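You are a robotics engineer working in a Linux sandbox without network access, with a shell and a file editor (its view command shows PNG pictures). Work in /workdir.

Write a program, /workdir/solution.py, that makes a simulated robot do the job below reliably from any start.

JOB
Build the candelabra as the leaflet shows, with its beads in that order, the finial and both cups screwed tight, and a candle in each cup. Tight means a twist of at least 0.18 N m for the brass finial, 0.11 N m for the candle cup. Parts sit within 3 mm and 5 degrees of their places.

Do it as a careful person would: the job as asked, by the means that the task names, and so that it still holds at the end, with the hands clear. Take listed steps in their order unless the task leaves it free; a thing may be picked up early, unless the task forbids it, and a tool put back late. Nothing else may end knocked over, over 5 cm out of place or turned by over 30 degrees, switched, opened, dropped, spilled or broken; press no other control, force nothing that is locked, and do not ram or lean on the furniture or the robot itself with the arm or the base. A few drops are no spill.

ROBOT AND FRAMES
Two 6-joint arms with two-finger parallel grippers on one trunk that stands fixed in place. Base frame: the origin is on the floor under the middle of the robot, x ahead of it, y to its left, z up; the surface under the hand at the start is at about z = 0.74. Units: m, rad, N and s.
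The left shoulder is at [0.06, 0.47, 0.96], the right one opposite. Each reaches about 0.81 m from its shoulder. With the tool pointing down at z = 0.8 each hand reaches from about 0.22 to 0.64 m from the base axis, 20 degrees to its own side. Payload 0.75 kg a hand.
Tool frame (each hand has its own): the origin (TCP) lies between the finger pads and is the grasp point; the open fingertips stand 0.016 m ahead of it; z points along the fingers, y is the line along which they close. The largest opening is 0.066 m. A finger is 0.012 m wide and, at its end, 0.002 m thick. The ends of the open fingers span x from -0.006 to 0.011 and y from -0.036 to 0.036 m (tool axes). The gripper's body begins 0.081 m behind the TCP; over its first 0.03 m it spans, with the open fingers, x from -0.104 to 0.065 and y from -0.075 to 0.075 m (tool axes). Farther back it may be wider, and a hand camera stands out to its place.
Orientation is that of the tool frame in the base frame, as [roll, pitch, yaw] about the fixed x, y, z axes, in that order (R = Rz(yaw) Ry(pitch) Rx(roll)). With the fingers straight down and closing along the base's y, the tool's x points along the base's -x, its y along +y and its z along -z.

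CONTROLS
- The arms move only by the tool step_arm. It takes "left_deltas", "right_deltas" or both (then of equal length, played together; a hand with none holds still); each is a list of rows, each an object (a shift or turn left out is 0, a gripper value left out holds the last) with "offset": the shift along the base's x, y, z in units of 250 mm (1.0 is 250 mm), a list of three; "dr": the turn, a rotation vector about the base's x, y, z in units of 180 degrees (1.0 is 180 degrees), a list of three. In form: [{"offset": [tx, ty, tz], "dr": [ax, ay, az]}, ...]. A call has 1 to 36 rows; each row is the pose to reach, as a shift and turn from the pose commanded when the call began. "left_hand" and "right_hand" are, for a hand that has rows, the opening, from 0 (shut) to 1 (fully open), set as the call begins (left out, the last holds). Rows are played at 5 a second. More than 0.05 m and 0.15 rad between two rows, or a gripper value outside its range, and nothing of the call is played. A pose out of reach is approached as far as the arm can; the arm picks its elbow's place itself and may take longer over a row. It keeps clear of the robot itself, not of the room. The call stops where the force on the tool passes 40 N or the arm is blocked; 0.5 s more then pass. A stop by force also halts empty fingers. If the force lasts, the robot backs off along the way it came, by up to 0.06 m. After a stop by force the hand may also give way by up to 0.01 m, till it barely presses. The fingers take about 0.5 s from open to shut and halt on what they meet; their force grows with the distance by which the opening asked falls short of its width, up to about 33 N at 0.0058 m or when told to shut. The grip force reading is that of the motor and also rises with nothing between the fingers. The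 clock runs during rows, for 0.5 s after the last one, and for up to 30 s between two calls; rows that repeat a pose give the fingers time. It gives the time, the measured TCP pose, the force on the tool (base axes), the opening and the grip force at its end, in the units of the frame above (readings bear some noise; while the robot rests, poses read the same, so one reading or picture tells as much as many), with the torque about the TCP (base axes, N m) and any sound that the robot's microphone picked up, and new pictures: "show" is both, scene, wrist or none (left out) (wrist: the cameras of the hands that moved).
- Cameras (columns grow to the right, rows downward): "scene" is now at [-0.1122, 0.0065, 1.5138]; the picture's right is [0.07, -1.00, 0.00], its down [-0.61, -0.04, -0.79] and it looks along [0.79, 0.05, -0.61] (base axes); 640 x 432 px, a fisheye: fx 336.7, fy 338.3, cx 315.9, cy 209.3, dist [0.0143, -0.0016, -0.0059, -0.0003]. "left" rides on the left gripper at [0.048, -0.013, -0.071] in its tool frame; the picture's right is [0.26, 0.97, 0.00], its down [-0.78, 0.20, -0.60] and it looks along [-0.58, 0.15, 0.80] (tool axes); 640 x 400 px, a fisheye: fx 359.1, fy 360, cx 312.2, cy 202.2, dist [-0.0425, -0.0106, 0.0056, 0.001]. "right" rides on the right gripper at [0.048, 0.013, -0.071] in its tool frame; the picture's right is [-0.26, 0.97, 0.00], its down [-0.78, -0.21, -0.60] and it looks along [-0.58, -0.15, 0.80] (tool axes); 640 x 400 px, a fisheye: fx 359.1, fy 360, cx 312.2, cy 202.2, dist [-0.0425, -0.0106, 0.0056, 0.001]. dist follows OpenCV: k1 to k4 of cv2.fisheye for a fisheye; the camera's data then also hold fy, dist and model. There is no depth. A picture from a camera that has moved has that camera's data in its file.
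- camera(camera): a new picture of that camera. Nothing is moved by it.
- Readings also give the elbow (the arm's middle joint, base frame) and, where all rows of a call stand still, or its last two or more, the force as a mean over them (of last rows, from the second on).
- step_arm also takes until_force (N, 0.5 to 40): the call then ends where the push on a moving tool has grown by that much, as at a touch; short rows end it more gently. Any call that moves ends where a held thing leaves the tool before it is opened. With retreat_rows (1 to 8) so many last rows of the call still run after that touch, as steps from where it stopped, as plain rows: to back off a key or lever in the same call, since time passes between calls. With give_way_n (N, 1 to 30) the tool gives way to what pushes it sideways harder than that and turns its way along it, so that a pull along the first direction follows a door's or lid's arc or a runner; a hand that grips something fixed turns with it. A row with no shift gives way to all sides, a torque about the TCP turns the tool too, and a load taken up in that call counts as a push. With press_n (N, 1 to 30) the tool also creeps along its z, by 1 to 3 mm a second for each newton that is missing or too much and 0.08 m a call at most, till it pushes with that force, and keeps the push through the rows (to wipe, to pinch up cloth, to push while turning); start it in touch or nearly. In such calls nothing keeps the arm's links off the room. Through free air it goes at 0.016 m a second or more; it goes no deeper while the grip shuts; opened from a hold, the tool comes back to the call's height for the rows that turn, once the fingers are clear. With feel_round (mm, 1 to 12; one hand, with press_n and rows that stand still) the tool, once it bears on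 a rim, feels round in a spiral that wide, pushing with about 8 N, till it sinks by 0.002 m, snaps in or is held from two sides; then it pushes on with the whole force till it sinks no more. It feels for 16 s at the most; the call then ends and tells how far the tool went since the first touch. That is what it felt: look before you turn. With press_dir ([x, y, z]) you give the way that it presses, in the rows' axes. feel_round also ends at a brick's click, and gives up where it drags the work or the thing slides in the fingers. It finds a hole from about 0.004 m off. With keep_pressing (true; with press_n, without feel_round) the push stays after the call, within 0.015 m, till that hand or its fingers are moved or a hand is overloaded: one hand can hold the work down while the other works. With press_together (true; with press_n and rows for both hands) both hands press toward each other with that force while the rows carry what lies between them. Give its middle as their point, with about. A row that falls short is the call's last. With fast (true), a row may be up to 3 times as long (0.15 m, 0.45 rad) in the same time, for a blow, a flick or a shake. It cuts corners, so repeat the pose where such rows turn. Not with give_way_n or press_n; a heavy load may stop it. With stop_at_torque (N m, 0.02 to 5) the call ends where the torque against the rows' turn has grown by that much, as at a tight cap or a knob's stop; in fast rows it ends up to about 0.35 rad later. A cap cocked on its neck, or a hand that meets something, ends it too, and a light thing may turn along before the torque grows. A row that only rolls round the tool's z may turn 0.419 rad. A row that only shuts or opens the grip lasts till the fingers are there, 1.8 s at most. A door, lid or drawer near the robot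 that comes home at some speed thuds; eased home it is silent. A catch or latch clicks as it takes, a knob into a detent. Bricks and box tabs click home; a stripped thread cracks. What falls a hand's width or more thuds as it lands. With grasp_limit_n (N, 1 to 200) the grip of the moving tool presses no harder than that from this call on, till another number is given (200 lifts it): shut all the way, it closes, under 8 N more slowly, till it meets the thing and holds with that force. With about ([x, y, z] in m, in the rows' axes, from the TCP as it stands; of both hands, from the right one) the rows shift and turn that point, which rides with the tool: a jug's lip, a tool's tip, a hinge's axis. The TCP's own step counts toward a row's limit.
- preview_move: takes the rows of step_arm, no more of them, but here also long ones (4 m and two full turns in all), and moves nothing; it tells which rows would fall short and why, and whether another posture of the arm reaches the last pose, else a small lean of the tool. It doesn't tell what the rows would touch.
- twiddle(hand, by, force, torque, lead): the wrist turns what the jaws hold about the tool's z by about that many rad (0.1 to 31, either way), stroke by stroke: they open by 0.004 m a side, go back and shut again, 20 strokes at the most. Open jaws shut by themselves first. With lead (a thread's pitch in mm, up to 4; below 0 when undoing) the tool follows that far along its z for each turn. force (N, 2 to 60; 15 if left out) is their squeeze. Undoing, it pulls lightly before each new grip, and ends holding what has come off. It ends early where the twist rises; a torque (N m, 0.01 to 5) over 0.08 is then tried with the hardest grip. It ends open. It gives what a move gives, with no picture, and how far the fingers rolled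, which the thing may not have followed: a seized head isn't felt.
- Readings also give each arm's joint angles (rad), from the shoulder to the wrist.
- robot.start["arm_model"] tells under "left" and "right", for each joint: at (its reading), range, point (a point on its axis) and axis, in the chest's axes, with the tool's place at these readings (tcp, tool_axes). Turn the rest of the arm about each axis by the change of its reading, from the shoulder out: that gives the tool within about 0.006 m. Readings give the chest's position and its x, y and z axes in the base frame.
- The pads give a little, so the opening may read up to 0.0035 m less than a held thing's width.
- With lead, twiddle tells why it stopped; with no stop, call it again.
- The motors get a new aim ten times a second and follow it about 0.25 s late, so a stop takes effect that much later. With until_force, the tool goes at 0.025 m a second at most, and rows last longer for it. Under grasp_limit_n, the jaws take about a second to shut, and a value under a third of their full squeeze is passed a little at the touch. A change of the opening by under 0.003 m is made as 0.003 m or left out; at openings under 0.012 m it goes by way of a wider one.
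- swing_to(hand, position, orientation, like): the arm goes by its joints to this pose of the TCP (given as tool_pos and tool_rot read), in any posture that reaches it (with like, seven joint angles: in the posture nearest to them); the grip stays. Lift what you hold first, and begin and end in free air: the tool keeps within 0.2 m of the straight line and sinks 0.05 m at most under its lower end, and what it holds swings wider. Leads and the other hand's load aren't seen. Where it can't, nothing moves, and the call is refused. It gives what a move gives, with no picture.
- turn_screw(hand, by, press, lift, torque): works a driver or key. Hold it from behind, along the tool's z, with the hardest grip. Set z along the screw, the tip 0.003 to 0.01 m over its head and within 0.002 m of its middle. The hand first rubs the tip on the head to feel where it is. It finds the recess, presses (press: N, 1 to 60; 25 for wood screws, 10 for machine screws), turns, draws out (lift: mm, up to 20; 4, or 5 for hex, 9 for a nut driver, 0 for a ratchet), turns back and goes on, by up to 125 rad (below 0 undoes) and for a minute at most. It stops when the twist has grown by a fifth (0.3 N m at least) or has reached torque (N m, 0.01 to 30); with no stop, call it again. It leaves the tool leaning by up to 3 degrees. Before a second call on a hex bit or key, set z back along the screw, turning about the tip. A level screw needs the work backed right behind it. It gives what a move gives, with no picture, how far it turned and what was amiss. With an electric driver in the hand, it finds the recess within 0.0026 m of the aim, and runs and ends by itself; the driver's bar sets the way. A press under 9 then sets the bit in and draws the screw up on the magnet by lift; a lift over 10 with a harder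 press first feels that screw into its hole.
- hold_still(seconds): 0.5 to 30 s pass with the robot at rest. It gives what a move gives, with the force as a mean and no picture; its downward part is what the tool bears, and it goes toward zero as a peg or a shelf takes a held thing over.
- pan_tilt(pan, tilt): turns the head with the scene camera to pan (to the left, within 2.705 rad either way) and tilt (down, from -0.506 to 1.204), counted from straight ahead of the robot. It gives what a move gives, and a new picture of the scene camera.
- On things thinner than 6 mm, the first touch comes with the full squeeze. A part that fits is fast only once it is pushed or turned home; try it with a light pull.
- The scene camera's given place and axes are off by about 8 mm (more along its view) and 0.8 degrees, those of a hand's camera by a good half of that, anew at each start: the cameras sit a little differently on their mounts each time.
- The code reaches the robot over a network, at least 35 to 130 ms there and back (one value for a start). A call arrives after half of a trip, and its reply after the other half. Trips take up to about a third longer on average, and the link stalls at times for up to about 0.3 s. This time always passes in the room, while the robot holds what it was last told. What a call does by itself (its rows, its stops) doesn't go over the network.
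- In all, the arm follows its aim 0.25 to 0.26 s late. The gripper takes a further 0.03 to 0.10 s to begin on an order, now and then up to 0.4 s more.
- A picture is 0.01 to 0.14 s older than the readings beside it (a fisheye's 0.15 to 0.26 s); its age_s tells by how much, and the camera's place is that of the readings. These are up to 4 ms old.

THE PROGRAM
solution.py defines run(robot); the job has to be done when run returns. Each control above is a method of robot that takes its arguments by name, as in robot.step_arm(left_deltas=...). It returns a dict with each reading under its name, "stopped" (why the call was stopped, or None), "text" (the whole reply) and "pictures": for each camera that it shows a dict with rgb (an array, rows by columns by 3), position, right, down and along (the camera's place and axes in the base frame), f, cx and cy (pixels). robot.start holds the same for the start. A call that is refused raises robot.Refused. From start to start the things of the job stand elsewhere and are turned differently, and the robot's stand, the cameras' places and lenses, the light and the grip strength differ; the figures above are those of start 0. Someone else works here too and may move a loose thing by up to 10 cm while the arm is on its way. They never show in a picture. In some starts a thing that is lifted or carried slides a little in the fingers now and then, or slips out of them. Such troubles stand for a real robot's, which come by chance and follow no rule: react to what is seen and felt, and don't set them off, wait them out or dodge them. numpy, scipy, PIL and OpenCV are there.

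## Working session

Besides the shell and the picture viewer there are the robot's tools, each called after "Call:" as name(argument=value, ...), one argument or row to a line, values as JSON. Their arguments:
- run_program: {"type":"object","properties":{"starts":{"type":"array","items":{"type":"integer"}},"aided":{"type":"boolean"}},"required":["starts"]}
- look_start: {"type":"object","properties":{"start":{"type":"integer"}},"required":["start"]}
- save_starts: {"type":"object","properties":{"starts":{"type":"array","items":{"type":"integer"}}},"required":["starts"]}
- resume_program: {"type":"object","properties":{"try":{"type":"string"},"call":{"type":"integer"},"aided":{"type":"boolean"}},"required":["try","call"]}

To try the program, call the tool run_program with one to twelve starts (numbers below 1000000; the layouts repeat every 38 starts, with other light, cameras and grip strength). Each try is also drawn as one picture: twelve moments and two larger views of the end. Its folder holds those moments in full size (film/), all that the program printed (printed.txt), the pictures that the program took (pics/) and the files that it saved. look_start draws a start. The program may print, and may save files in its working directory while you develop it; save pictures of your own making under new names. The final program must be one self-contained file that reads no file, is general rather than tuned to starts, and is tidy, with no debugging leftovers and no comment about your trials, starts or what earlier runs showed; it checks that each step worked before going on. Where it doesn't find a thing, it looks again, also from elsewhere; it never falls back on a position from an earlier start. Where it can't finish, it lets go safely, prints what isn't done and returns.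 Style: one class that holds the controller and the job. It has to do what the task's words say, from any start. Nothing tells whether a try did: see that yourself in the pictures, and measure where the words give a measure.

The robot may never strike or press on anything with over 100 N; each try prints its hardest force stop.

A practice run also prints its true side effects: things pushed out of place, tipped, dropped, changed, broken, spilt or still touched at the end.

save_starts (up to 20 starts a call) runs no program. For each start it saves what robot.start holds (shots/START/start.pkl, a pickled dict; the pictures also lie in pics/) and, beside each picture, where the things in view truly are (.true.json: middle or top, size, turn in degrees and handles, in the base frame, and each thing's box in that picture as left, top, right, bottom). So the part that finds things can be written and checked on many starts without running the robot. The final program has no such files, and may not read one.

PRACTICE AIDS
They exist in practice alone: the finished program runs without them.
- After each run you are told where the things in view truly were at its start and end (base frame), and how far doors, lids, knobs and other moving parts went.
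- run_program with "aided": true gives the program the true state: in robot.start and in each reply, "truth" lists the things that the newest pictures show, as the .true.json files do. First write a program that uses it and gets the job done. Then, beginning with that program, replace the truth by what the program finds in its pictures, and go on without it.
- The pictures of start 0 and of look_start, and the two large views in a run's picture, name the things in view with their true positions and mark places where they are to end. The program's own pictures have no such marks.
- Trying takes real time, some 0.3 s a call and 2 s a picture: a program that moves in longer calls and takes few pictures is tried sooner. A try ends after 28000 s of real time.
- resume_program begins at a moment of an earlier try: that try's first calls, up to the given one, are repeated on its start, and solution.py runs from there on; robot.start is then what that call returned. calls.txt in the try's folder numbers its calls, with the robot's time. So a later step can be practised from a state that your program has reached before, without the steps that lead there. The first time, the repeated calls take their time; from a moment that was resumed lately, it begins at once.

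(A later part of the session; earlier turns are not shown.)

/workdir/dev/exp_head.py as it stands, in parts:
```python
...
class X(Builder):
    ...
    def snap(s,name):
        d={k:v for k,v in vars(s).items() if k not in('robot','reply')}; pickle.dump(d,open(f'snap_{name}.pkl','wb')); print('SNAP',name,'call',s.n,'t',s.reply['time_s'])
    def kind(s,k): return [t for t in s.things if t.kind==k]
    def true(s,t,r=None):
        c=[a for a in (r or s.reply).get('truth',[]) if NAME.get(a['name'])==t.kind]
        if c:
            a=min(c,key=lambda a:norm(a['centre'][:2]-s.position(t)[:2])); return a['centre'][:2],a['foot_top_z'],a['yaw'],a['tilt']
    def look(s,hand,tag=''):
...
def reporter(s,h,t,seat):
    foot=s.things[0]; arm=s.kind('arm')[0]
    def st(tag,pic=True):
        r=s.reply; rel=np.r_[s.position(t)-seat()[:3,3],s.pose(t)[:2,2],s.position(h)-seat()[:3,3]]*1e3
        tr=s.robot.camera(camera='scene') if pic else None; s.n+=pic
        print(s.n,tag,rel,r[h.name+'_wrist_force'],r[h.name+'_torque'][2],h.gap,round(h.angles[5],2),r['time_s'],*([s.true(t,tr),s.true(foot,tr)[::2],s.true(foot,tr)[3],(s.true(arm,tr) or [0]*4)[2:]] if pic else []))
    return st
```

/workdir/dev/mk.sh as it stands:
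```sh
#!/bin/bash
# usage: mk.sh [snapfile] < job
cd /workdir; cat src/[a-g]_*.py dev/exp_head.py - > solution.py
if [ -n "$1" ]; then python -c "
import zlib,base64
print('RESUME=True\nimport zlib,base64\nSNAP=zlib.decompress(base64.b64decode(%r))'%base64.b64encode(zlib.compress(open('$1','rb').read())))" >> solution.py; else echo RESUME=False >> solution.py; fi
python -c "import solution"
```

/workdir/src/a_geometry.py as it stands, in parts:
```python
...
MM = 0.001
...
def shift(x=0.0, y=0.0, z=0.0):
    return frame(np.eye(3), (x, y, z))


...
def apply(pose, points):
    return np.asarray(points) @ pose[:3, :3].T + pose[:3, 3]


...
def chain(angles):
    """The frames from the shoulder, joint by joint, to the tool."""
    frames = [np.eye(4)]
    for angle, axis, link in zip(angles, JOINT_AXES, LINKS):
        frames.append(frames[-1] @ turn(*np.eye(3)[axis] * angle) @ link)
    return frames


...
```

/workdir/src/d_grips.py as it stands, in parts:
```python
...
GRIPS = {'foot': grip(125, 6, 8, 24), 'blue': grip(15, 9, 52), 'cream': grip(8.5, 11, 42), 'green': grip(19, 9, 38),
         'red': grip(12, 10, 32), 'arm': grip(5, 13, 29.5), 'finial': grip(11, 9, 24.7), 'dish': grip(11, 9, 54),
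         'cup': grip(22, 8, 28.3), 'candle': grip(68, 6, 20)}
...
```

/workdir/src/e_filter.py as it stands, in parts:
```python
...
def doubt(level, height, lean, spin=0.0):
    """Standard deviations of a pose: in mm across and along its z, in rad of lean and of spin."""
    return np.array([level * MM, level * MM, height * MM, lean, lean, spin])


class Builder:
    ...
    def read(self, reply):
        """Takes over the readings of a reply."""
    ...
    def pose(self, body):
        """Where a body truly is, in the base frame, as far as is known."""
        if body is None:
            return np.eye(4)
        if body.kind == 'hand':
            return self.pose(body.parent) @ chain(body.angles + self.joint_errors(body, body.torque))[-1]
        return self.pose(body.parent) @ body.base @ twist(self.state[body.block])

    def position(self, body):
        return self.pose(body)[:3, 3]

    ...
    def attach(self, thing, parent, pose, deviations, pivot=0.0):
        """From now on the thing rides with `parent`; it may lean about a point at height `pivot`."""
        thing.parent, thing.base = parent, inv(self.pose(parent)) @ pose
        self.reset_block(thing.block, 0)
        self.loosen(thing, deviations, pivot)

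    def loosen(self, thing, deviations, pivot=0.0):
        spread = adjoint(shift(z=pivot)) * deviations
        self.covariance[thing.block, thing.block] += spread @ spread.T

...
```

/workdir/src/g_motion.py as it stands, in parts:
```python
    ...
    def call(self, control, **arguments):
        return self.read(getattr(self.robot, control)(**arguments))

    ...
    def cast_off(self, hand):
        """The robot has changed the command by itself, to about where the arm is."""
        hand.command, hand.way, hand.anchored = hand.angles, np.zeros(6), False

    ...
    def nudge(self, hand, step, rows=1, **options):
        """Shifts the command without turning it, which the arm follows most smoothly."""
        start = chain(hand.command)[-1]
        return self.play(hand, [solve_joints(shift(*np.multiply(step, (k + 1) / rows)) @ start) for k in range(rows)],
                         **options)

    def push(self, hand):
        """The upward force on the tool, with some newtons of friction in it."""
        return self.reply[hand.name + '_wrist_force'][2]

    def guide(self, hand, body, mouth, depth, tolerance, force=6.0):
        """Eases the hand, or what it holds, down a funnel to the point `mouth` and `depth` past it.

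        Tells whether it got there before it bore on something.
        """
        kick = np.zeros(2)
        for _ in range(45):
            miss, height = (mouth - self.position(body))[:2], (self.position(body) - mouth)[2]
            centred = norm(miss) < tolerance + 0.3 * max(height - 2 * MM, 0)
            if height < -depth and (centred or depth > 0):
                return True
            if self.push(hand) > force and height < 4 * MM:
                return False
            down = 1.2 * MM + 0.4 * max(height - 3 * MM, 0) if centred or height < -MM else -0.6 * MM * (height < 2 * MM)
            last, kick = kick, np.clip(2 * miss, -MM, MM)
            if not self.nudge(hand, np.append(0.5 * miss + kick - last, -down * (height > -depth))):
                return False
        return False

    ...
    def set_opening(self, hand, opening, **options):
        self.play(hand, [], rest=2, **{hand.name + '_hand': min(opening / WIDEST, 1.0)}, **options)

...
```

```bash
cd /workdir; python - <<'E'
s=open('src/g_motion.py').read()
b=s.index('    def push(')
s=s[:b]+'''    def roll(self, hand, angle, pace=0.41, rest=0, **options):
        """Turns the tool about its own axis, and tells whether it got all the way."""
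        count = 1 + int(abs(angle) / pace)
        axis = chain(hand.command)[-1][:3, 2]
        rows = [{'dr': (axis * angle * min((k + 1) / count, 1) / np.pi).tolist()} for k in range(count + rest)]
        reply = self.call('step_arm', **{hand.name + '_deltas': rows}, **options)
        hand.command = hand.command + (0, 0, 0, 0, 0, angle)
        if reply['stopped'] or 'out of reach' in reply['text']:
            self.cast_off(hand)
            return False
        return True

'''+s[b:]
s=s.replace("np.clip(2 * miss, -MM, MM)","np.clip(miss, -0.7 * MM, 0.7 * MM)").replace("0.5 * miss + kick","0.45 * miss + kick")
open('src/g_motion.py','w').write(s)
E
cat >> dev/exp_head.py <<'E'
def screw(s,h,t,parent,local,st,n=12):
    foot=s.things[0]; g=GRIPS[t.kind]
    for k in range(n):
        ok=s.roll(h,2.7-h.command[5],stop_at_torque=.08); st('rolled')
        if not ok: break
        s.set_opening(h,g.opening)
        if h.held: h.held=None; s.attach(t,parent,s.pose(parent)@local,doubt(.3,1.5,.005))
        s.loosen(foot,doubt(1.5,0,0,.03)); s.loosen(t,doubt(0,.5,0)); t.base=t.base@shift(z=-.001)
        s.roll(h,-2.7-h.command[5]); f=s.look(h,'stroke'); n0=s.n
        s.guide(h,h,apply(s.pose(t),(0,0,g.height+g.depth+.001)),0,.5*MM); s.set_opening(h,0); print('  found',f[t.number],'z',(s.position(t)[2]*1e3).round(1),s.n-n0,(s.position(h)-s.position(t))*1e3)
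E
dev/mk.sh runs/014_start13/snap_on.pkl <<'E'
def job(s,robot):
    h=s.hands[0]; t=h.held; foot=s.things[0]; seat=lambda:s.pose(foot)@shift(z=.157); st=reporter(s,h,t,seat)
    s.nudge(h,(0,0,.002))
    screw(s,h,t,foot,shift(z=.153),st); s.snap('snug')
    s.call('hold_still',seconds=3); st('wait')
    for k in range(8): s.roll(h,.06); st('more')
E
```

```text
(no output)
```

Call:
resume_program(
  try="014_start13",
  call=228,
  aided=true,
)

```text
start 13: the program ran to its end; ended at 487 s after 161 calls; force stops 0; side effects: candle finial is still touched; picture: runs/016_start13/film.png
truly, at the start (base frame, m): candelabra foot middle [0.421, 0.073, 0.818], turned -54.0 degrees; blue clay bead middle [0.259, 0.467, 0.755], turned -84.0 degrees; cream clay bead middle [0.311, 0.224, 0.748], turned -178.0 degrees; green clay bead middle [0.494, 0.215, 0.759], turned -60.0 degrees; candelabra arm middle [0.378, 0.439, 0.75], turned -101.0 degrees; red clay bead middle [0.505, 0.315, 0.752], turned -90.0 degrees; drip dish middle [0.273, -0.118, 0.746], turned 121.0 degrees; beeswax candle middle [0.462, -0.193, 0.795], turned -104.0 degrees; drip dish middle [0.272, -0.028, 0.746], turned 177.0 degrees; beeswax candle middle [0.445, -0.261, 0.795], turned -104.0 degrees; brass finial middle [0.497, -0.064, 0.756], turned 116.0 degrees; candle cup middle [0.272, 0.12, 0.757], turned -49.0 degrees; candle cup middle [0.336, -0.24, 0.757], turned -8.0 degrees; candle block middle [0.454, -0.227, 0.753], turned -104.0 degrees; arm rest middle [0.404, 0.318, 0.747], turned -92.0 degrees; leaflet middle [0.678, 0.01, 0.873], turned -102.0 degrees
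truly, at the end (base frame, m): candelabra foot middle [0.419, 0.073, 0.818], turned -58.0 degrees; blue clay bead middle [0.418, 0.073, 0.783], turned -135.0 degrees; cream clay bead middle [0.418, 0.073, 0.806], turned -96.0 degrees; green clay bead middle [0.418, 0.072, 0.833], turned -28.0 degrees; candelabra arm middle [0.418, 0.073, 0.862], turned 36.0 degrees; red clay bead middle [0.418, 0.073, 0.872], turned -126.0 degrees; drip dish middle [0.273, -0.118, 0.746], turned 121.0 degrees; beeswax candle middle [0.462, -0.193, 0.795], turned -104.0 degrees; drip dish middle [0.272, -0.028, 0.746], turned 177.0 degrees; beeswax candle middle [0.445, -0.261, 0.795], turned -104.0 degrees; brass finial middle [0.419, 0.073, 0.899], turned 156.0 degrees; candle cup middle [0.272, 0.12, 0.757], turned -49.0 degrees; candle cup middle [0.336, -0.24, 0.757], turned -8.0 degrees; leaflet middle [0.678, 0.01, 0.873], turned -102.0 degrees; arm rest middle [0.404, 0.318, 0.747], turned -92.0 degrees; candle block middle [0.454, -0.227, 0.753], turned -104.0 degrees
18], -151.0, 0) ([0.421, 0.073], -55.0) 0 (42.0, 0)
  found 0.888568221890292 z 887.6 29 [ 0.6  0.6 18.7]
359 rolled [-0.  -0.2 -9.7  1.5  0.2  0.4 -0.1  8.1] [3.2, -3.6, 0.8] 0.06 0.025 2.69 454.8 ([0.42, 0.073], [0.886, 0.917], -100.0, 0) ([0.42, 0.073], -55.0) 0 (41.0, 0)
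  found 0.8728159134946398 z 886.3 1 [ 0.1 -0.2 19.4]
365 rolled [ -0.   -0.2 -11.    1.6   0.1  -0.3  -0.3   6.9] [0.5, -1.3, 0.3] 0.01 0.025 2.69 466.1 ([0.419, 0.073], [0.885, 0.916], -52.0, 0) ([0.419, 0.073], -56.0) 0 (40.0, 0)
  found 0.916929253804312 z 885.2 1 [-0.1 -0.8 20.2]
  # 370 ['stopped in row 7 (left hand): the torque grew by the amount asked; the commanded pose is now the measured one']
371 rolled [ -0.   -0.2 -12.1   1.4   0.3   0.2   0.2   7.6] [-3.4, 3.8, -0.3] -0.11 0.0253 -0.23 476.1 ([0.419, 0.072], [0.884, 0.915], 172.0, 0) ([0.419, 0.072], -57.0) 0 (39.0, 0)
SNAP snug call 371 t 476.1
373 wait [ -0.   -0.2 -12.1   1.4   0.3   0.2   0.2   7.6] [0.5, -0.5, 0.1] -0.04 0.0253 -0.24 479.8 ([0.419, 0.072], [0.884, 0.915], 173.0, 0) ([0.419, 0.072], -57.0) 0 (39.0, 0)
375 more [ -0.   -0.2 -12.1   1.4   0.3   0.5   0.4   7.5] [2.0, -2.6, 1.1] 0.06 0.0253 -0.2 480.7 ([0.419, 0.072], [0.884, 0.915], 173.0, 0) ([0.419, 0.072], -57.0) 0 (39.0, 0)
377 more [ -0.   -0.2 -12.1   1.4   0.3  -0.1   0.5   7.5] [-3.7, 3.3, -0.1] 0.09 0.0253 -0.14 481.6 ([0.419, 0.072], [0.884, 0.915], 172.0, 0) ([0.419, 0.072], -57.0) 0 (39.0, 0)
379 more [ -0.   -0.2 -12.1   1.4   0.3   0.1   0.    8.1] [4.4, -5.1, 4.9] 0.17 0.0253 -0.08 482.5 ([0.419, 0.072], [0.884, 0.915], 170.0, 0) ([0.419, 0.072], -57.0) 0 (39.0, 0)
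381 more [ -0.   -0.2 -12.1   1.4   0.3  -0.8   0.9   7.6] [-1.4, 0.5, 0.1] 0.16 0.0253 -0.02 483.5 ([0.419, 0.073], [0.884, 0.915], 167.0, 0) ([0.419, 0.073], -58.0) 0 (38.0, 0)
383 more [ -0.   -0.2 -12.1   1.4   0.3  -0.8   0.8   7.9] [-5.0, 6.2, 1.2] 0.19 0.0253 0.04 484.4 ([0.419, 0.073], [0.884, 0.915], 164.0, 0) ([0.419, 0.073], -58.0) 0 (37.0, 0)
385 more [ -0.   -0.2 -12.1   1.4   0.3  -0.    1.6   7.6] [1.3, -2.1, 1.5] 0.19 0.0253 0.1 485.3 ([0.419, 0.073], [0.884, 0.915], 161.0, 0) ([0.419, 0.073], -58.0) 0 (37.0, 0)
387 more [ -0.   -0.2 -12.1   1.4   0.3  -0.2   1.4   7.6] [0.8, -1.8, 2.6] 0.21 0.0253 0.16 486.2 ([0.419, 0.073], [0.884, 0.915], 158.0, 0) ([0.419, 0.073], -58.0) 0 (37.0, 0)
389 more [ -0.   -0.2 -12.1   1.4   0.3  -0.2   1.4   7.6] [4.3, -4.2, 8.2] 0.3 0.0253 0.22 487.1 ([0.419, 0.073], [0.884, 0.915], 156.0, 0) ([0.419, 0.073], -58.0) 0 (36.0, 0)
```

```bash
cd /workdir; head -19 runs/016*/printed.txt
```

```text
231 rolled [-1.1 -0.8 -4.1 18.4 27.7 -0.7 -0.1 13.1] [5.6, -7.1, 7.0] 0.03 0.025 2.69 319.5 ([0.421, 0.073], [0.892, 0.923], 9.0, 0) ([0.421, 0.073], -54.0) 0 (42.0, 0)
  found 0.895428452736538 z 892.2 4 [ 0.7  0.7 20.8]
240 rolled [-0.  -0.1 -5.1  1.8  0.6  0.2 -0.1 14.5] [3.8, -5.1, 5.7] 0.02 0.0253 2.69 333.1 ([0.421, 0.073], [0.891, 0.922], 57.0, 0) ([0.421, 0.073], -54.0) 0 (42.0, 0)
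  found 0.9110999839566861 z 891.4 4 [ 0.2  0.4 19.8]
249 rolled [-0.  -0.1 -5.9  1.6  0.5  0.2  0.2 14.2] [3.2, -3.5, 0.7] 0.06 0.0253 2.69 348.5 ([0.421, 0.073], [0.89, 0.921], 105.0, 0) ([0.421, 0.073], -54.0) 0 (42.0, 0)
  found 0.8691094001809794 z 890.0 46 [ 0.4  0.2 23.1]
300 rolled [-0.  -0.1 -7.3  1.7  0.3 -0.  -0.1 14.7] [-1.2, 0.1, -0.2] 0.05 0.0256 2.69 394.9 ([0.421, 0.073], [0.888, 0.919], 155.0, 0) ([0.421, 0.073], -54.0) 0 (42.0, 0)
  found 0.9116298619681887 z 888.9 20 [ 0.5  0.5 19.6]
325 rolled [-0.  -0.1 -8.5  1.4  0.4  0.7  1.   9.6] [-1.0, 2.0, -0.7] 0.06 0.0253 2.68 421.6 ([0.42, 0.073], [0.887, 0.918], -151.0, 0) ([0.421, 0.073], -55.0) 0 (42.0, 0)
  found 0.888568221890292 z 887.6 29 [ 0.6  0.6 18.7]
359 rolled [-0.  -0.2 -9.7  1.5  0.2  0.4 -0.1  8.1] [3.2, -3.6, 0.8] 0.06 0.025 2.69 454.8 ([0.42, 0.073], [0.886, 0.917], -100.0, 0) ([0.42, 0.073], -55.0) 0 (41.0, 0)
  found 0.8728159134946398 z 886.3 1 [ 0.1 -0.2 19.4]
365 rolled [ -0.   -0.2 -11.    1.6   0.1  -0.3  -0.3   6.9] [0.5, -1.3, 0.3] 0.01 0.025 2.69 466.1 ([0.419, 0.073], [0.885, 0.916], -52.0, 0) ([0.419, 0.073], -56.0) 0 (40.0, 0)
  found 0.916929253804312 z 885.2 1 [-0.1 -0.8 20.2]
  # 370 ['stopped in row 7 (left hand): the torque grew by the amount asked; the commanded pose is now the measured one']
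371 rolled [ -0.   -0.2 -12.1   1.4   0.3   0.2   0.2   7.6] [-3.4, 3.8, -0.3] -0.11 0.0253 -0.23 476.1 ([0.419, 0.072], [0.884, 0.915], 172.0, 0) ([0.419, 0.072], -57.0) 0 (39.0, 0)
SNAP snug call 371 t 476.1
373 wait [ -0.   -0.2 -12.1   1.4   0.3   0.2   0.2   7.6] [0.5, -0.5, 0.1] -0.04 0.0253 -0.24 479.8 ([0.419, 0.072], [0.884, 0.915], 173.0, 0) ([0.419, 0.072], -57.0) 0 (39.0, 0)
375 more [ -0.   -0.2 -12.1   1.4   0.3   0.5   0.4   7.5] [2.0, -2.6, 1.1] 0.06 0.0253 -0.2 480.7 ([0.419, 0.072], [0.884, 0.915], 173.0, 0) ([0.419, 0.072], -57.0) 0 (39.0, 0)
```

```bash
cd /workdir; sed -i 's/hand.command, hand.way, hand.anchored = hand.angles, np.zeros(6), False/hand.command, hand.way, hand.anchored = hand.angles + lead(hand.angles, 0), np.zeros(6), False/' src/g_motion.py
dev/mk.sh runs/016_start13/snap_snug.pkl <<'E'
def job(s,robot):
    h=s.hands[0]; t=s.kind('finial')[0]; foot=s.things[0]; s.cast_off(h)
    for k in range(26):
        s.roll(h,.07,rest=2); r=s.reply; tr=robot.camera(camera='left'); s.n+=1
        print(s.n,round(h.angles[5],2),r['left_torque'],r['left_wrist_force'],[(s.true(a,tr) or [0]*3)[2] for a in (t,foot,s.kind('arm')[0])])
        if k==8: s.snap('tight')
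E
```

```text
(no output)
```

Call:
resume_program(
  try="016_start13",
  call=371,
  aided=true,
)

```text
start 13: the program ran to its end; ended at 511 s after 52 calls; force stops 0; side effects: candle finial is still touched; picture: runs/017_start13/film.png
truly, at the start (base frame, m): candelabra foot middle [0.421, 0.073, 0.818], turned -54.0 degrees; blue clay bead middle [0.259, 0.467, 0.755], turned -84.0 degrees; cream clay bead middle [0.311, 0.224, 0.748], turned -178.0 degrees; green clay bead middle [0.494, 0.215, 0.759], turned -60.0 degrees; candelabra arm middle [0.378, 0.439, 0.75], turned -101.0 degrees; red clay bead middle [0.505, 0.315, 0.752], turned -90.0 degrees; drip dish middle [0.273, -0.118, 0.746], turned 121.0 degrees; beeswax candle middle [0.462, -0.193, 0.795], turned -104.0 degrees; drip dish middle [0.272, -0.028, 0.746], turned 177.0 degrees; beeswax candle middle [0.445, -0.261, 0.795], turned -104.0 degrees; brass finial middle [0.497, -0.064, 0.756], turned 116.0 degrees; candle cup middle [0.272, 0.12, 0.757], turned -49.0 degrees; candle cup middle [0.336, -0.24, 0.757], turned -8.0 degrees; candle block middle [0.454, -0.227, 0.753], turned -104.0 degrees; arm rest middle [0.404, 0.318, 0.747], turned -92.0 degrees; leaflet middle [0.678, 0.01, 0.873], turned -102.0 degrees
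truly, at the end (base frame, m): candelabra foot middle [0.413, 0.066, 0.819], turned -70.0 degrees; blue clay bead middle [0.413, 0.067, 0.783], turned -148.0 degrees; cream clay bead middle [0.413, 0.066, 0.806], turned -110.0 degrees; green clay bead middle [0.413, 0.066, 0.833], turned -42.0 degrees; candelabra arm middle [0.413, 0.066, 0.863], turned 22.0 degrees; red clay bead middle [0.413, 0.066, 0.872], turned -142.0 degrees; drip dish middle [0.273, -0.118, 0.746], turned 121.0 degrees; beeswax candle middle [0.462, -0.193, 0.795], turned -104.0 degrees; drip dish middle [0.272, -0.028, 0.746], turned 177.0 degrees; beeswax candle middle [0.445, -0.261, 0.795], turned -104.0 degrees; brass finial middle [0.413, 0.066, 0.9], turned 138.0 degrees; candle cup middle [0.272, 0.12, 0.757], turned -49.0 degrees; candle cup middle [0.336, -0.24, 0.757], turned -8.0 degrees; leaflet middle [0.678, 0.01, 0.873], turned -102.0 degrees; arm rest middle [0.404, 0.318, 0.747], turned -92.0 degrees; candle block middle [0.454, -0.227, 0.753], turned -104.0 degrees
373 -0.19 [0.1, 0.03, 0.07] [1.5, -2.7, 1.5] [173.0, -57.0, 39.0]
375 -0.12 [0.04, 0.05, 0.12] [2.4, -2.3, 1.5] [171.0, -57.0, 39.0]
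377 -0.05 [0.02, -0.02, 0.14] [-0.9, 0.8, 0.7] [168.0, -57.0, 38.0]
379 0.02 [-0.01, -0.05, 0.14] [-1.2, -0.3, 0.0] [164.0, -57.0, 38.0]
381 0.09 [-0.06, -0.02, 0.15] [-1.7, 0.3, 0.5] [161.0, -57.0, 38.0]
383 0.15 [-0.05, -0.05, 0.2] [-1.1, 1.3, 0.7] [158.0, -57.0, 37.0]
385 0.22 [-0.04, -0.06, 0.23] [0.7, -2.6, 2.7] [155.0, -57.0, 36.0]
387 0.29 [-0.1, -0.11, 0.29] [-1.9, 1.5, 1.0] [153.0, -57.0, 36.0]
389 0.36 [-0.05, 0.05, 0.22] [-3.1, 4.5, -0.2] [152.0, -58.0, 35.0]
SNAP tight call 389 t 487.9
391 0.43 [0.13, -0.04, 0.2] [2.3, -1.3, 5.2] [151.0, -58.0, 34.0]
393 0.51 [-0.01, -0.06, 0.17] [0.4, 0.8, 4.2] [151.0, -58.0, 34.0]
395 0.58 [0.09, 0.07, 0.14] [0.3, 2.6, 0.2] [150.0, -59.0, 33.0]
397 0.65 [0.17, 0.14, 0.15] [2.2, -2.3, 2.8] [149.0, -60.0, 32.0]
399 0.71 [0.13, 0.12, 0.17] [6.1, -4.6, 6.0] [149.0, -60.0, 32.0]
401 0.78 [-0.17, -0.01, 0.2] [-0.3, 1.9, 0.5] [148.0, -60.0, 32.0]
403 0.86 [0.14, 0.14, 0.03] [5.7, -4.1, 5.7] [148.0, -60.0, 31.0]
405 0.93 [0.17, 0.2, 0.11] [7.9, -5.6, 6.9] [148.0, -60.0, 31.0]
407 0.99 [0.14, 0.22, 0.17] [7.9, -5.1, 5.8] [148.0, -60.0, 31.0]
409 1.07 [0.19, 0.23, -0.01] [6.7, -3.1, 3.3] [148.0, -60.0, 31.0]
411 1.14 [0.03, -0.05, 0.06] [-0.1, 3.2, -1.0] [148.0, -60.0, 31.0]
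413 1.21 [0.23, 0.14, 0.06] [3.1, -1.3, -0.3] [145.0, -62.0, 29.0]
415 1.28 [-0.11, -0.07, 0.09] [-1.9, 2.0, 0.1] [141.0, -67.0, 24.0]
417 1.35 [0.26, 0.23, 0.04] [3.6, -3.5, -0.6] [140.0, -68.0, 23.0]
419 1.42 [0.04, 0.04, 0.05] [0.8, -0.1, 0.8] [140.0, -68.0, 23.0]
421 1.48 [0.1, 0.03, 0.07] [1.5, 1.0, 0.7] [140.0, -68.0, 23.0]
423 1.56 [0.1, 0.13, -0.02] [5.6, -3.1, 0.6] [138.0, -70.0, 22.0]
```

```bash
cd /workdir && ls -la . src dev && cat src/a_geometry.py src/b_shapes.py
```

```text
.:
total 316
drwxr-xr-x  9 agent agent   4096 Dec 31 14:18 .
drwxr-xr-x 22 root  root    4096 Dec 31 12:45 ..
drwxr-xr-x  2 agent agent   4096 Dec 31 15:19 dev
drwxr-xr-x  2 agent agent   4096 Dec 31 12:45 pics
drwxr-xr-x 21 agent agent   4096 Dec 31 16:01 runs
drwxr-xr-x 40 agent agent   4096 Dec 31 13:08 shots
-rw-r--r--  1 agent agent 282966 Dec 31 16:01 solution.py
drwxr-xr-x  2 agent agent   4096 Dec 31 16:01 src
drwxr-xr-x  3 agent agent   4096 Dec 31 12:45 start0
drwxr-xr-x  2 agent agent   4096 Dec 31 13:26 view

dev:
total 620
drwxr-xr-x 2 agent agent   4096 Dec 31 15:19 .
drwxr-xr-x 9 agent agent   4096 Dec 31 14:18 ..
-rw-r--r-- 1 agent agent 519163 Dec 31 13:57 ba.pkl
-rw-r--r-- 1 agent agent   3617 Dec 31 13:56 ba.py
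-rw-r--r-- 1 agent agent   2400 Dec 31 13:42 base0.py
-rw-r--r-- 1 agent agent   2406 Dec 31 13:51 col.py
-rw-r--r-- 1 agent agent   2094 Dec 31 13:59 err.py
-rw-r--r-- 1 agent agent   8338 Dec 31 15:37 exp_head.py
-rw-r--r-- 1 agent agent   2728 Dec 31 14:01 fing.py
-rw-r--r-- 1 agent agent   1100 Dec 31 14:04 fr.py
-rw-r--r-- 1 agent agent    946 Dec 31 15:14 jq.py
-rw-r--r-- 1 agent agent    779 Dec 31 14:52 jt.py
-rw-r--r-- 1 agent agent   1529 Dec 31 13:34 kin.py
-rw-r--r-- 1 agent agent    866 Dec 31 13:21 list.py
-rwxr-xr-x 1 agent agent    388 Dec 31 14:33 mk.sh
-rw-r--r-- 1 agent agent    835 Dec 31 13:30 mont.py
-rw-r--r-- 1 agent agent   1880 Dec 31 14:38 off.py
-rw-r--r-- 1 agent agent    704 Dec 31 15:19 plot.py
-rw-r--r-- 1 agent agent    544 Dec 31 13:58 shape.json
-rw-r--r-- 1 agent agent    544 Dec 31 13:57 shape_new.json
-rw-r--r-- 1 agent agent   3153 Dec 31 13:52 shapes.py
-rw-r--r-- 1 agent agent    404 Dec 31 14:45 show.py
-rw-r--r-- 1 agent agent   1648 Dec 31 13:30 t1.py
-rw-r--r-- 1 agent agent    636 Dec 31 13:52 t2.py
-rw-r--r-- 1 agent agent   1527 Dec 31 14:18 t3.py
-rw-r--r-- 1 agent agent   7015 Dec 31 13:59 vis.py

src:
total 60
drwxr-xr-x 2 agent agent  4096 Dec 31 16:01 .
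drwxr-xr-x 9 agent agent  4096 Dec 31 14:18 ..
-rw-r--r-- 1 agent agent  4401 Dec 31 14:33 a_geometry.py
-rw-r--r-- 1 agent agent  2497 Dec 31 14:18 b_shapes.py
-rw-r--r-- 1 agent agent  9827 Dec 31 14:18 c_vision.py
-rw-r--r-- 1 agent agent  1828 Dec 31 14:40 d_grips.py
-rw-r--r-- 1 agent agent  8385 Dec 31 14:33 e_filter.py
-rw-r--r-- 1 agent agent 11100 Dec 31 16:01 g_motion.py
"""Builds the candelabra that the leaflet shows.

Outlines of the parts are fitted to every picture. One Kalman filter holds the
places of the parts together with the errors of the arms and cameras, so each
look also calibrates the robot. Every step is checked by eye or by touch.
"""
import itertools
from types import SimpleNamespace as Record

import cv2
import numpy as np
from numpy.linalg import inv, norm
from scipy.linalg import block_diag
from scipy.ndimage import maximum_filter1d
from scipy.spatial import ConvexHull
from scipy.spatial.transform import Rotation

MM = 0.001
TABLE = 0.74


# ---------------------------------------------------------------- rigid motions

def frame(rotation, position):
    pose = np.eye(4)
    pose[:3, :3], pose[:3, 3] = rotation, position
    return pose


def twist(step):
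    """The pose that a shift and a rotation vector, six numbers, stand for."""
    return frame(cv2.Rodrigues(np.array(step[3:], float))[0], step[:3])


def untwist(pose):
    return np.concatenate([pose[:3, 3], Rotation.from_matrix(pose[:3, :3]).as_rotvec()])


def shift(x=0.0, y=0.0, z=0.0):
    return frame(np.eye(3), (x, y, z))


def turn(x=0.0, y=0.0, z=0.0):
    return twist((0, 0, 0, x, y, z))


def apply(pose, points):
    return np.asarray(points) @ pose[:3, :3].T + pose[:3, 3]


def adjoint(pose):
    """Carries a small motion from the pose's own axes to the outer ones."""
    (x, y, z), rotation = pose[:3, 3], pose[:3, :3]
    matrix = np.zeros((6, 6))
    matrix[:3, :3] = matrix[3:, 3:] = rotation
    matrix[:3, 3:] = np.array([[0, -z, y], [z, 0, -x], [-y, x, 0]]) @ rotation
    return matrix


def tilt(pose):
    return np.arccos(np.clip(pose[2, 2], -1, 1))


def bearing(vector):
    return np.arctan2(vector[1], vector[0])


def wrap(angle):
    return (angle + np.pi) % (2 * np.pi) - np.pi


def ramp(value, zero, one):
    return np.clip((value - zero) / (one - zero), 0, 1)


# ---------------------------------------------------------------- the arms

SHOULDERS = {'left': (0.06, 0.47, 0.96), 'right': (0.06, -0.47, 0.96)}
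JOINT_SIGNS = {'left': np.array([-1, 1, 1, -1, 1, -1]), 'right': np.ones(6)}
JOINT_AXES = (2, 1, 1, 2, 1, 2)
ELBOW_OFFSET, UPPER_ARM, FOREARM, HAND_LENGTH = 0.0595, 0.3, 0.3, 0.1998
LINKS = (shift(), shift(ELBOW_OFFSET, 0, UPPER_ARM), shift(z=FOREARM), shift(), shift(), shift(z=HAND_LENGTH))
DOWN = turn(y=np.pi)


def chain(angles):
    """The frames from the shoulder, joint by joint, to the tool."""
    frames = [np.eye(4)]
    for angle, axis, link in zip(angles, JOINT_AXES, LINKS):
        frames.append(frames[-1] @ turn(*np.eye(3)[axis] * angle) @ link)
    return frames


def screws(angles):
    """The motion that each joint causes, as columns, in the shoulder's frame."""
    return np.array([adjoint(f)[:, 3 + axis] for f, axis in zip(chain(angles), JOINT_AXES)]).T


def solve_joints(pose):
    """Joint angles for a tool pose in the shoulder's frame; the elbow stays a little bent if that is too far."""
    wrist = apply(pose, (0, 0, -HAND_LENGTH))
    upper, kink = np.hypot(ELBOW_OFFSET, UPPER_ARM), np.arctan2(ELBOW_OFFSET, UPPER_ARM)
    bend = np.arccos(np.clip((wrist @ wrist - upper ** 2 - FOREARM ** 2) / (2 * upper * FOREARM), -1, 0.96))
    lean = (np.arctan2(norm(wrist[:2]), wrist[2])
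            - np.arctan2(FOREARM * np.sin(bend), upper + FOREARM * np.cos(bend)))
    rest = turn(y=-lean - bend) @ turn(z=-bearing(wrist)) @ pose
    return np.array([bearing(wrist), lean - kink, bend + kink,
                     bearing(rest[:2, 2]), tilt(rest), np.arctan2(rest[2, 1], -rest[2, 0])])


def gravity(angles):
    """The torque of the arm's own weight on each joint."""
    frames = chain(angles)
    elbow, wrist = frames[2][:3, 3], frames[3][:3, 3]
    motions, torque = screws(angles), np.zeros(6)
    for weight, (x, y, _), joints in ((7.8, elbow / 2, 2), (8.8, (elbow + wrist) / 2, 3),
                                      (7.8, wrist + 0.08 * frames[6][:3, 2], 6)):
        torque[:joints] += weight * (np.array([0, 0, -1, -y, x, 0]) @ motions)[:joints]
    return torque


def lead(angles, way):
    """How far the command has to be ahead of joints that sag, and stick when moved that way."""
    torque = gravity(angles)
    friction = np.array([3.5, 13 + abs(torque[1]), max(3.8 * abs(torque[2]) - 3, 4), 3, 3, 3])
    return (way * friction - torque * (0, 3.1, 2.2, 0, 0, 0)) / 1000


# ---------------------------------------------------------------- shapes (in mm, as convex pieces)

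def solid(colour, points, every=1):
    points = np.array(points, float) * MM
    centre = points.mean(0)
    flat = np.linalg.matrix_rank(points - centre, 1e-6) < 3
    faces = None if flat else np.unique(ConvexHull(points[::every]).equations.round(6), axis=0)
    return Record(colour=colour, points=points, centre=centre, faces=faces,
                  radius=norm(points - centre, axis=1).max())


def turned(colour, profile, x=0):
    """A piece that is round about z, from (radius, height) pairs."""
    angles = np.linspace(0, 2 * np.pi, 72, endpoint=False)
    return solid(colour, [(x + r * np.cos(a), r * np.sin(a), z) for r, z in profile for a in angles], every=3)


def box(colour, xs, ys, zs):
    return solid(colour, list(itertools.product(xs, ys, zs)))


def bead(colour, height, radii):
    lower = list(zip(radii, np.array([0, 0.06, 0.18, 0.34, 0.5]) * height))
    return [turned(colour, lower + [(r, height - z) for r, z in lower[-2::-1]]), turned('bore', [(5.8, height)])]


def finger(side):
    return [solid('black', [(x, side * y, 16) for x in (-1.85, 8.24) for y in (0, 1.87)]
                  + [(x, side * y, -30) for x in (-17.6, 17.7) for y in (4.2, 21)])]


SHAPES = {
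    'foot': [turned('brown', [(62.5, 0), (62.5, 10.8), (25.5, 25.7)]),
             turned('brass', [(4.8, 25.7), (4.8, 155.8), (2.2, 157)])],
    'blue': bead('blue', 30, (13.7, 20.5, 23.85, 25.8, 26.35)),
    'green': bead('green', 38, (13.7, 16.25, 18.1, 19.05, 19.45)),
    'red': bead('red', 24, (12.4, 14.65, 15.65, 16.2, 16.5)),
    'dish': [turned('teal', [(23.25, 0), (25.75, 3.6), (28, 12)])],
    'block': [box('wood', (-65, 65), (-30, 30), (0, 26))],
    'arm': [turned('brass', [(15, 0), (15, 7.35)])] + [piece for side in (-1, 1) for piece in (
        box('brass', (side * 12, side * 76), (-5.9, 5.9), (0, 7.35)),
        turned('brass', [(12, 0), (12, 7.35)], side * 85),
        turned('brass', [(2.9, 7.35), (2.9, 20.2), (2.1, 21)], side * 85))],
    'candle': [turned('wax', [(9.7, 0), (11, 1.5), (10.75, 87.7), (4.6, 97.5)])],
    'cup': [turned('brass', [(11.15, 0), (11.15, 8)]), turned('brass', [(12, 8), (14.35, 10.4), (14.2, 30)]),
            turned('brass', [(14.2, 30), (15.45, 33.3), (15.45, 34)])],
    'finial': [turned('brass', [(12.75, 0), (12.95, 3), (12.95, 16.7), (7.15, 25.3), (1.9, 31)])],
    'cream': bead('cream', 16, (14, 18.6, 20.7, 21.8, 22.25)),
}
```

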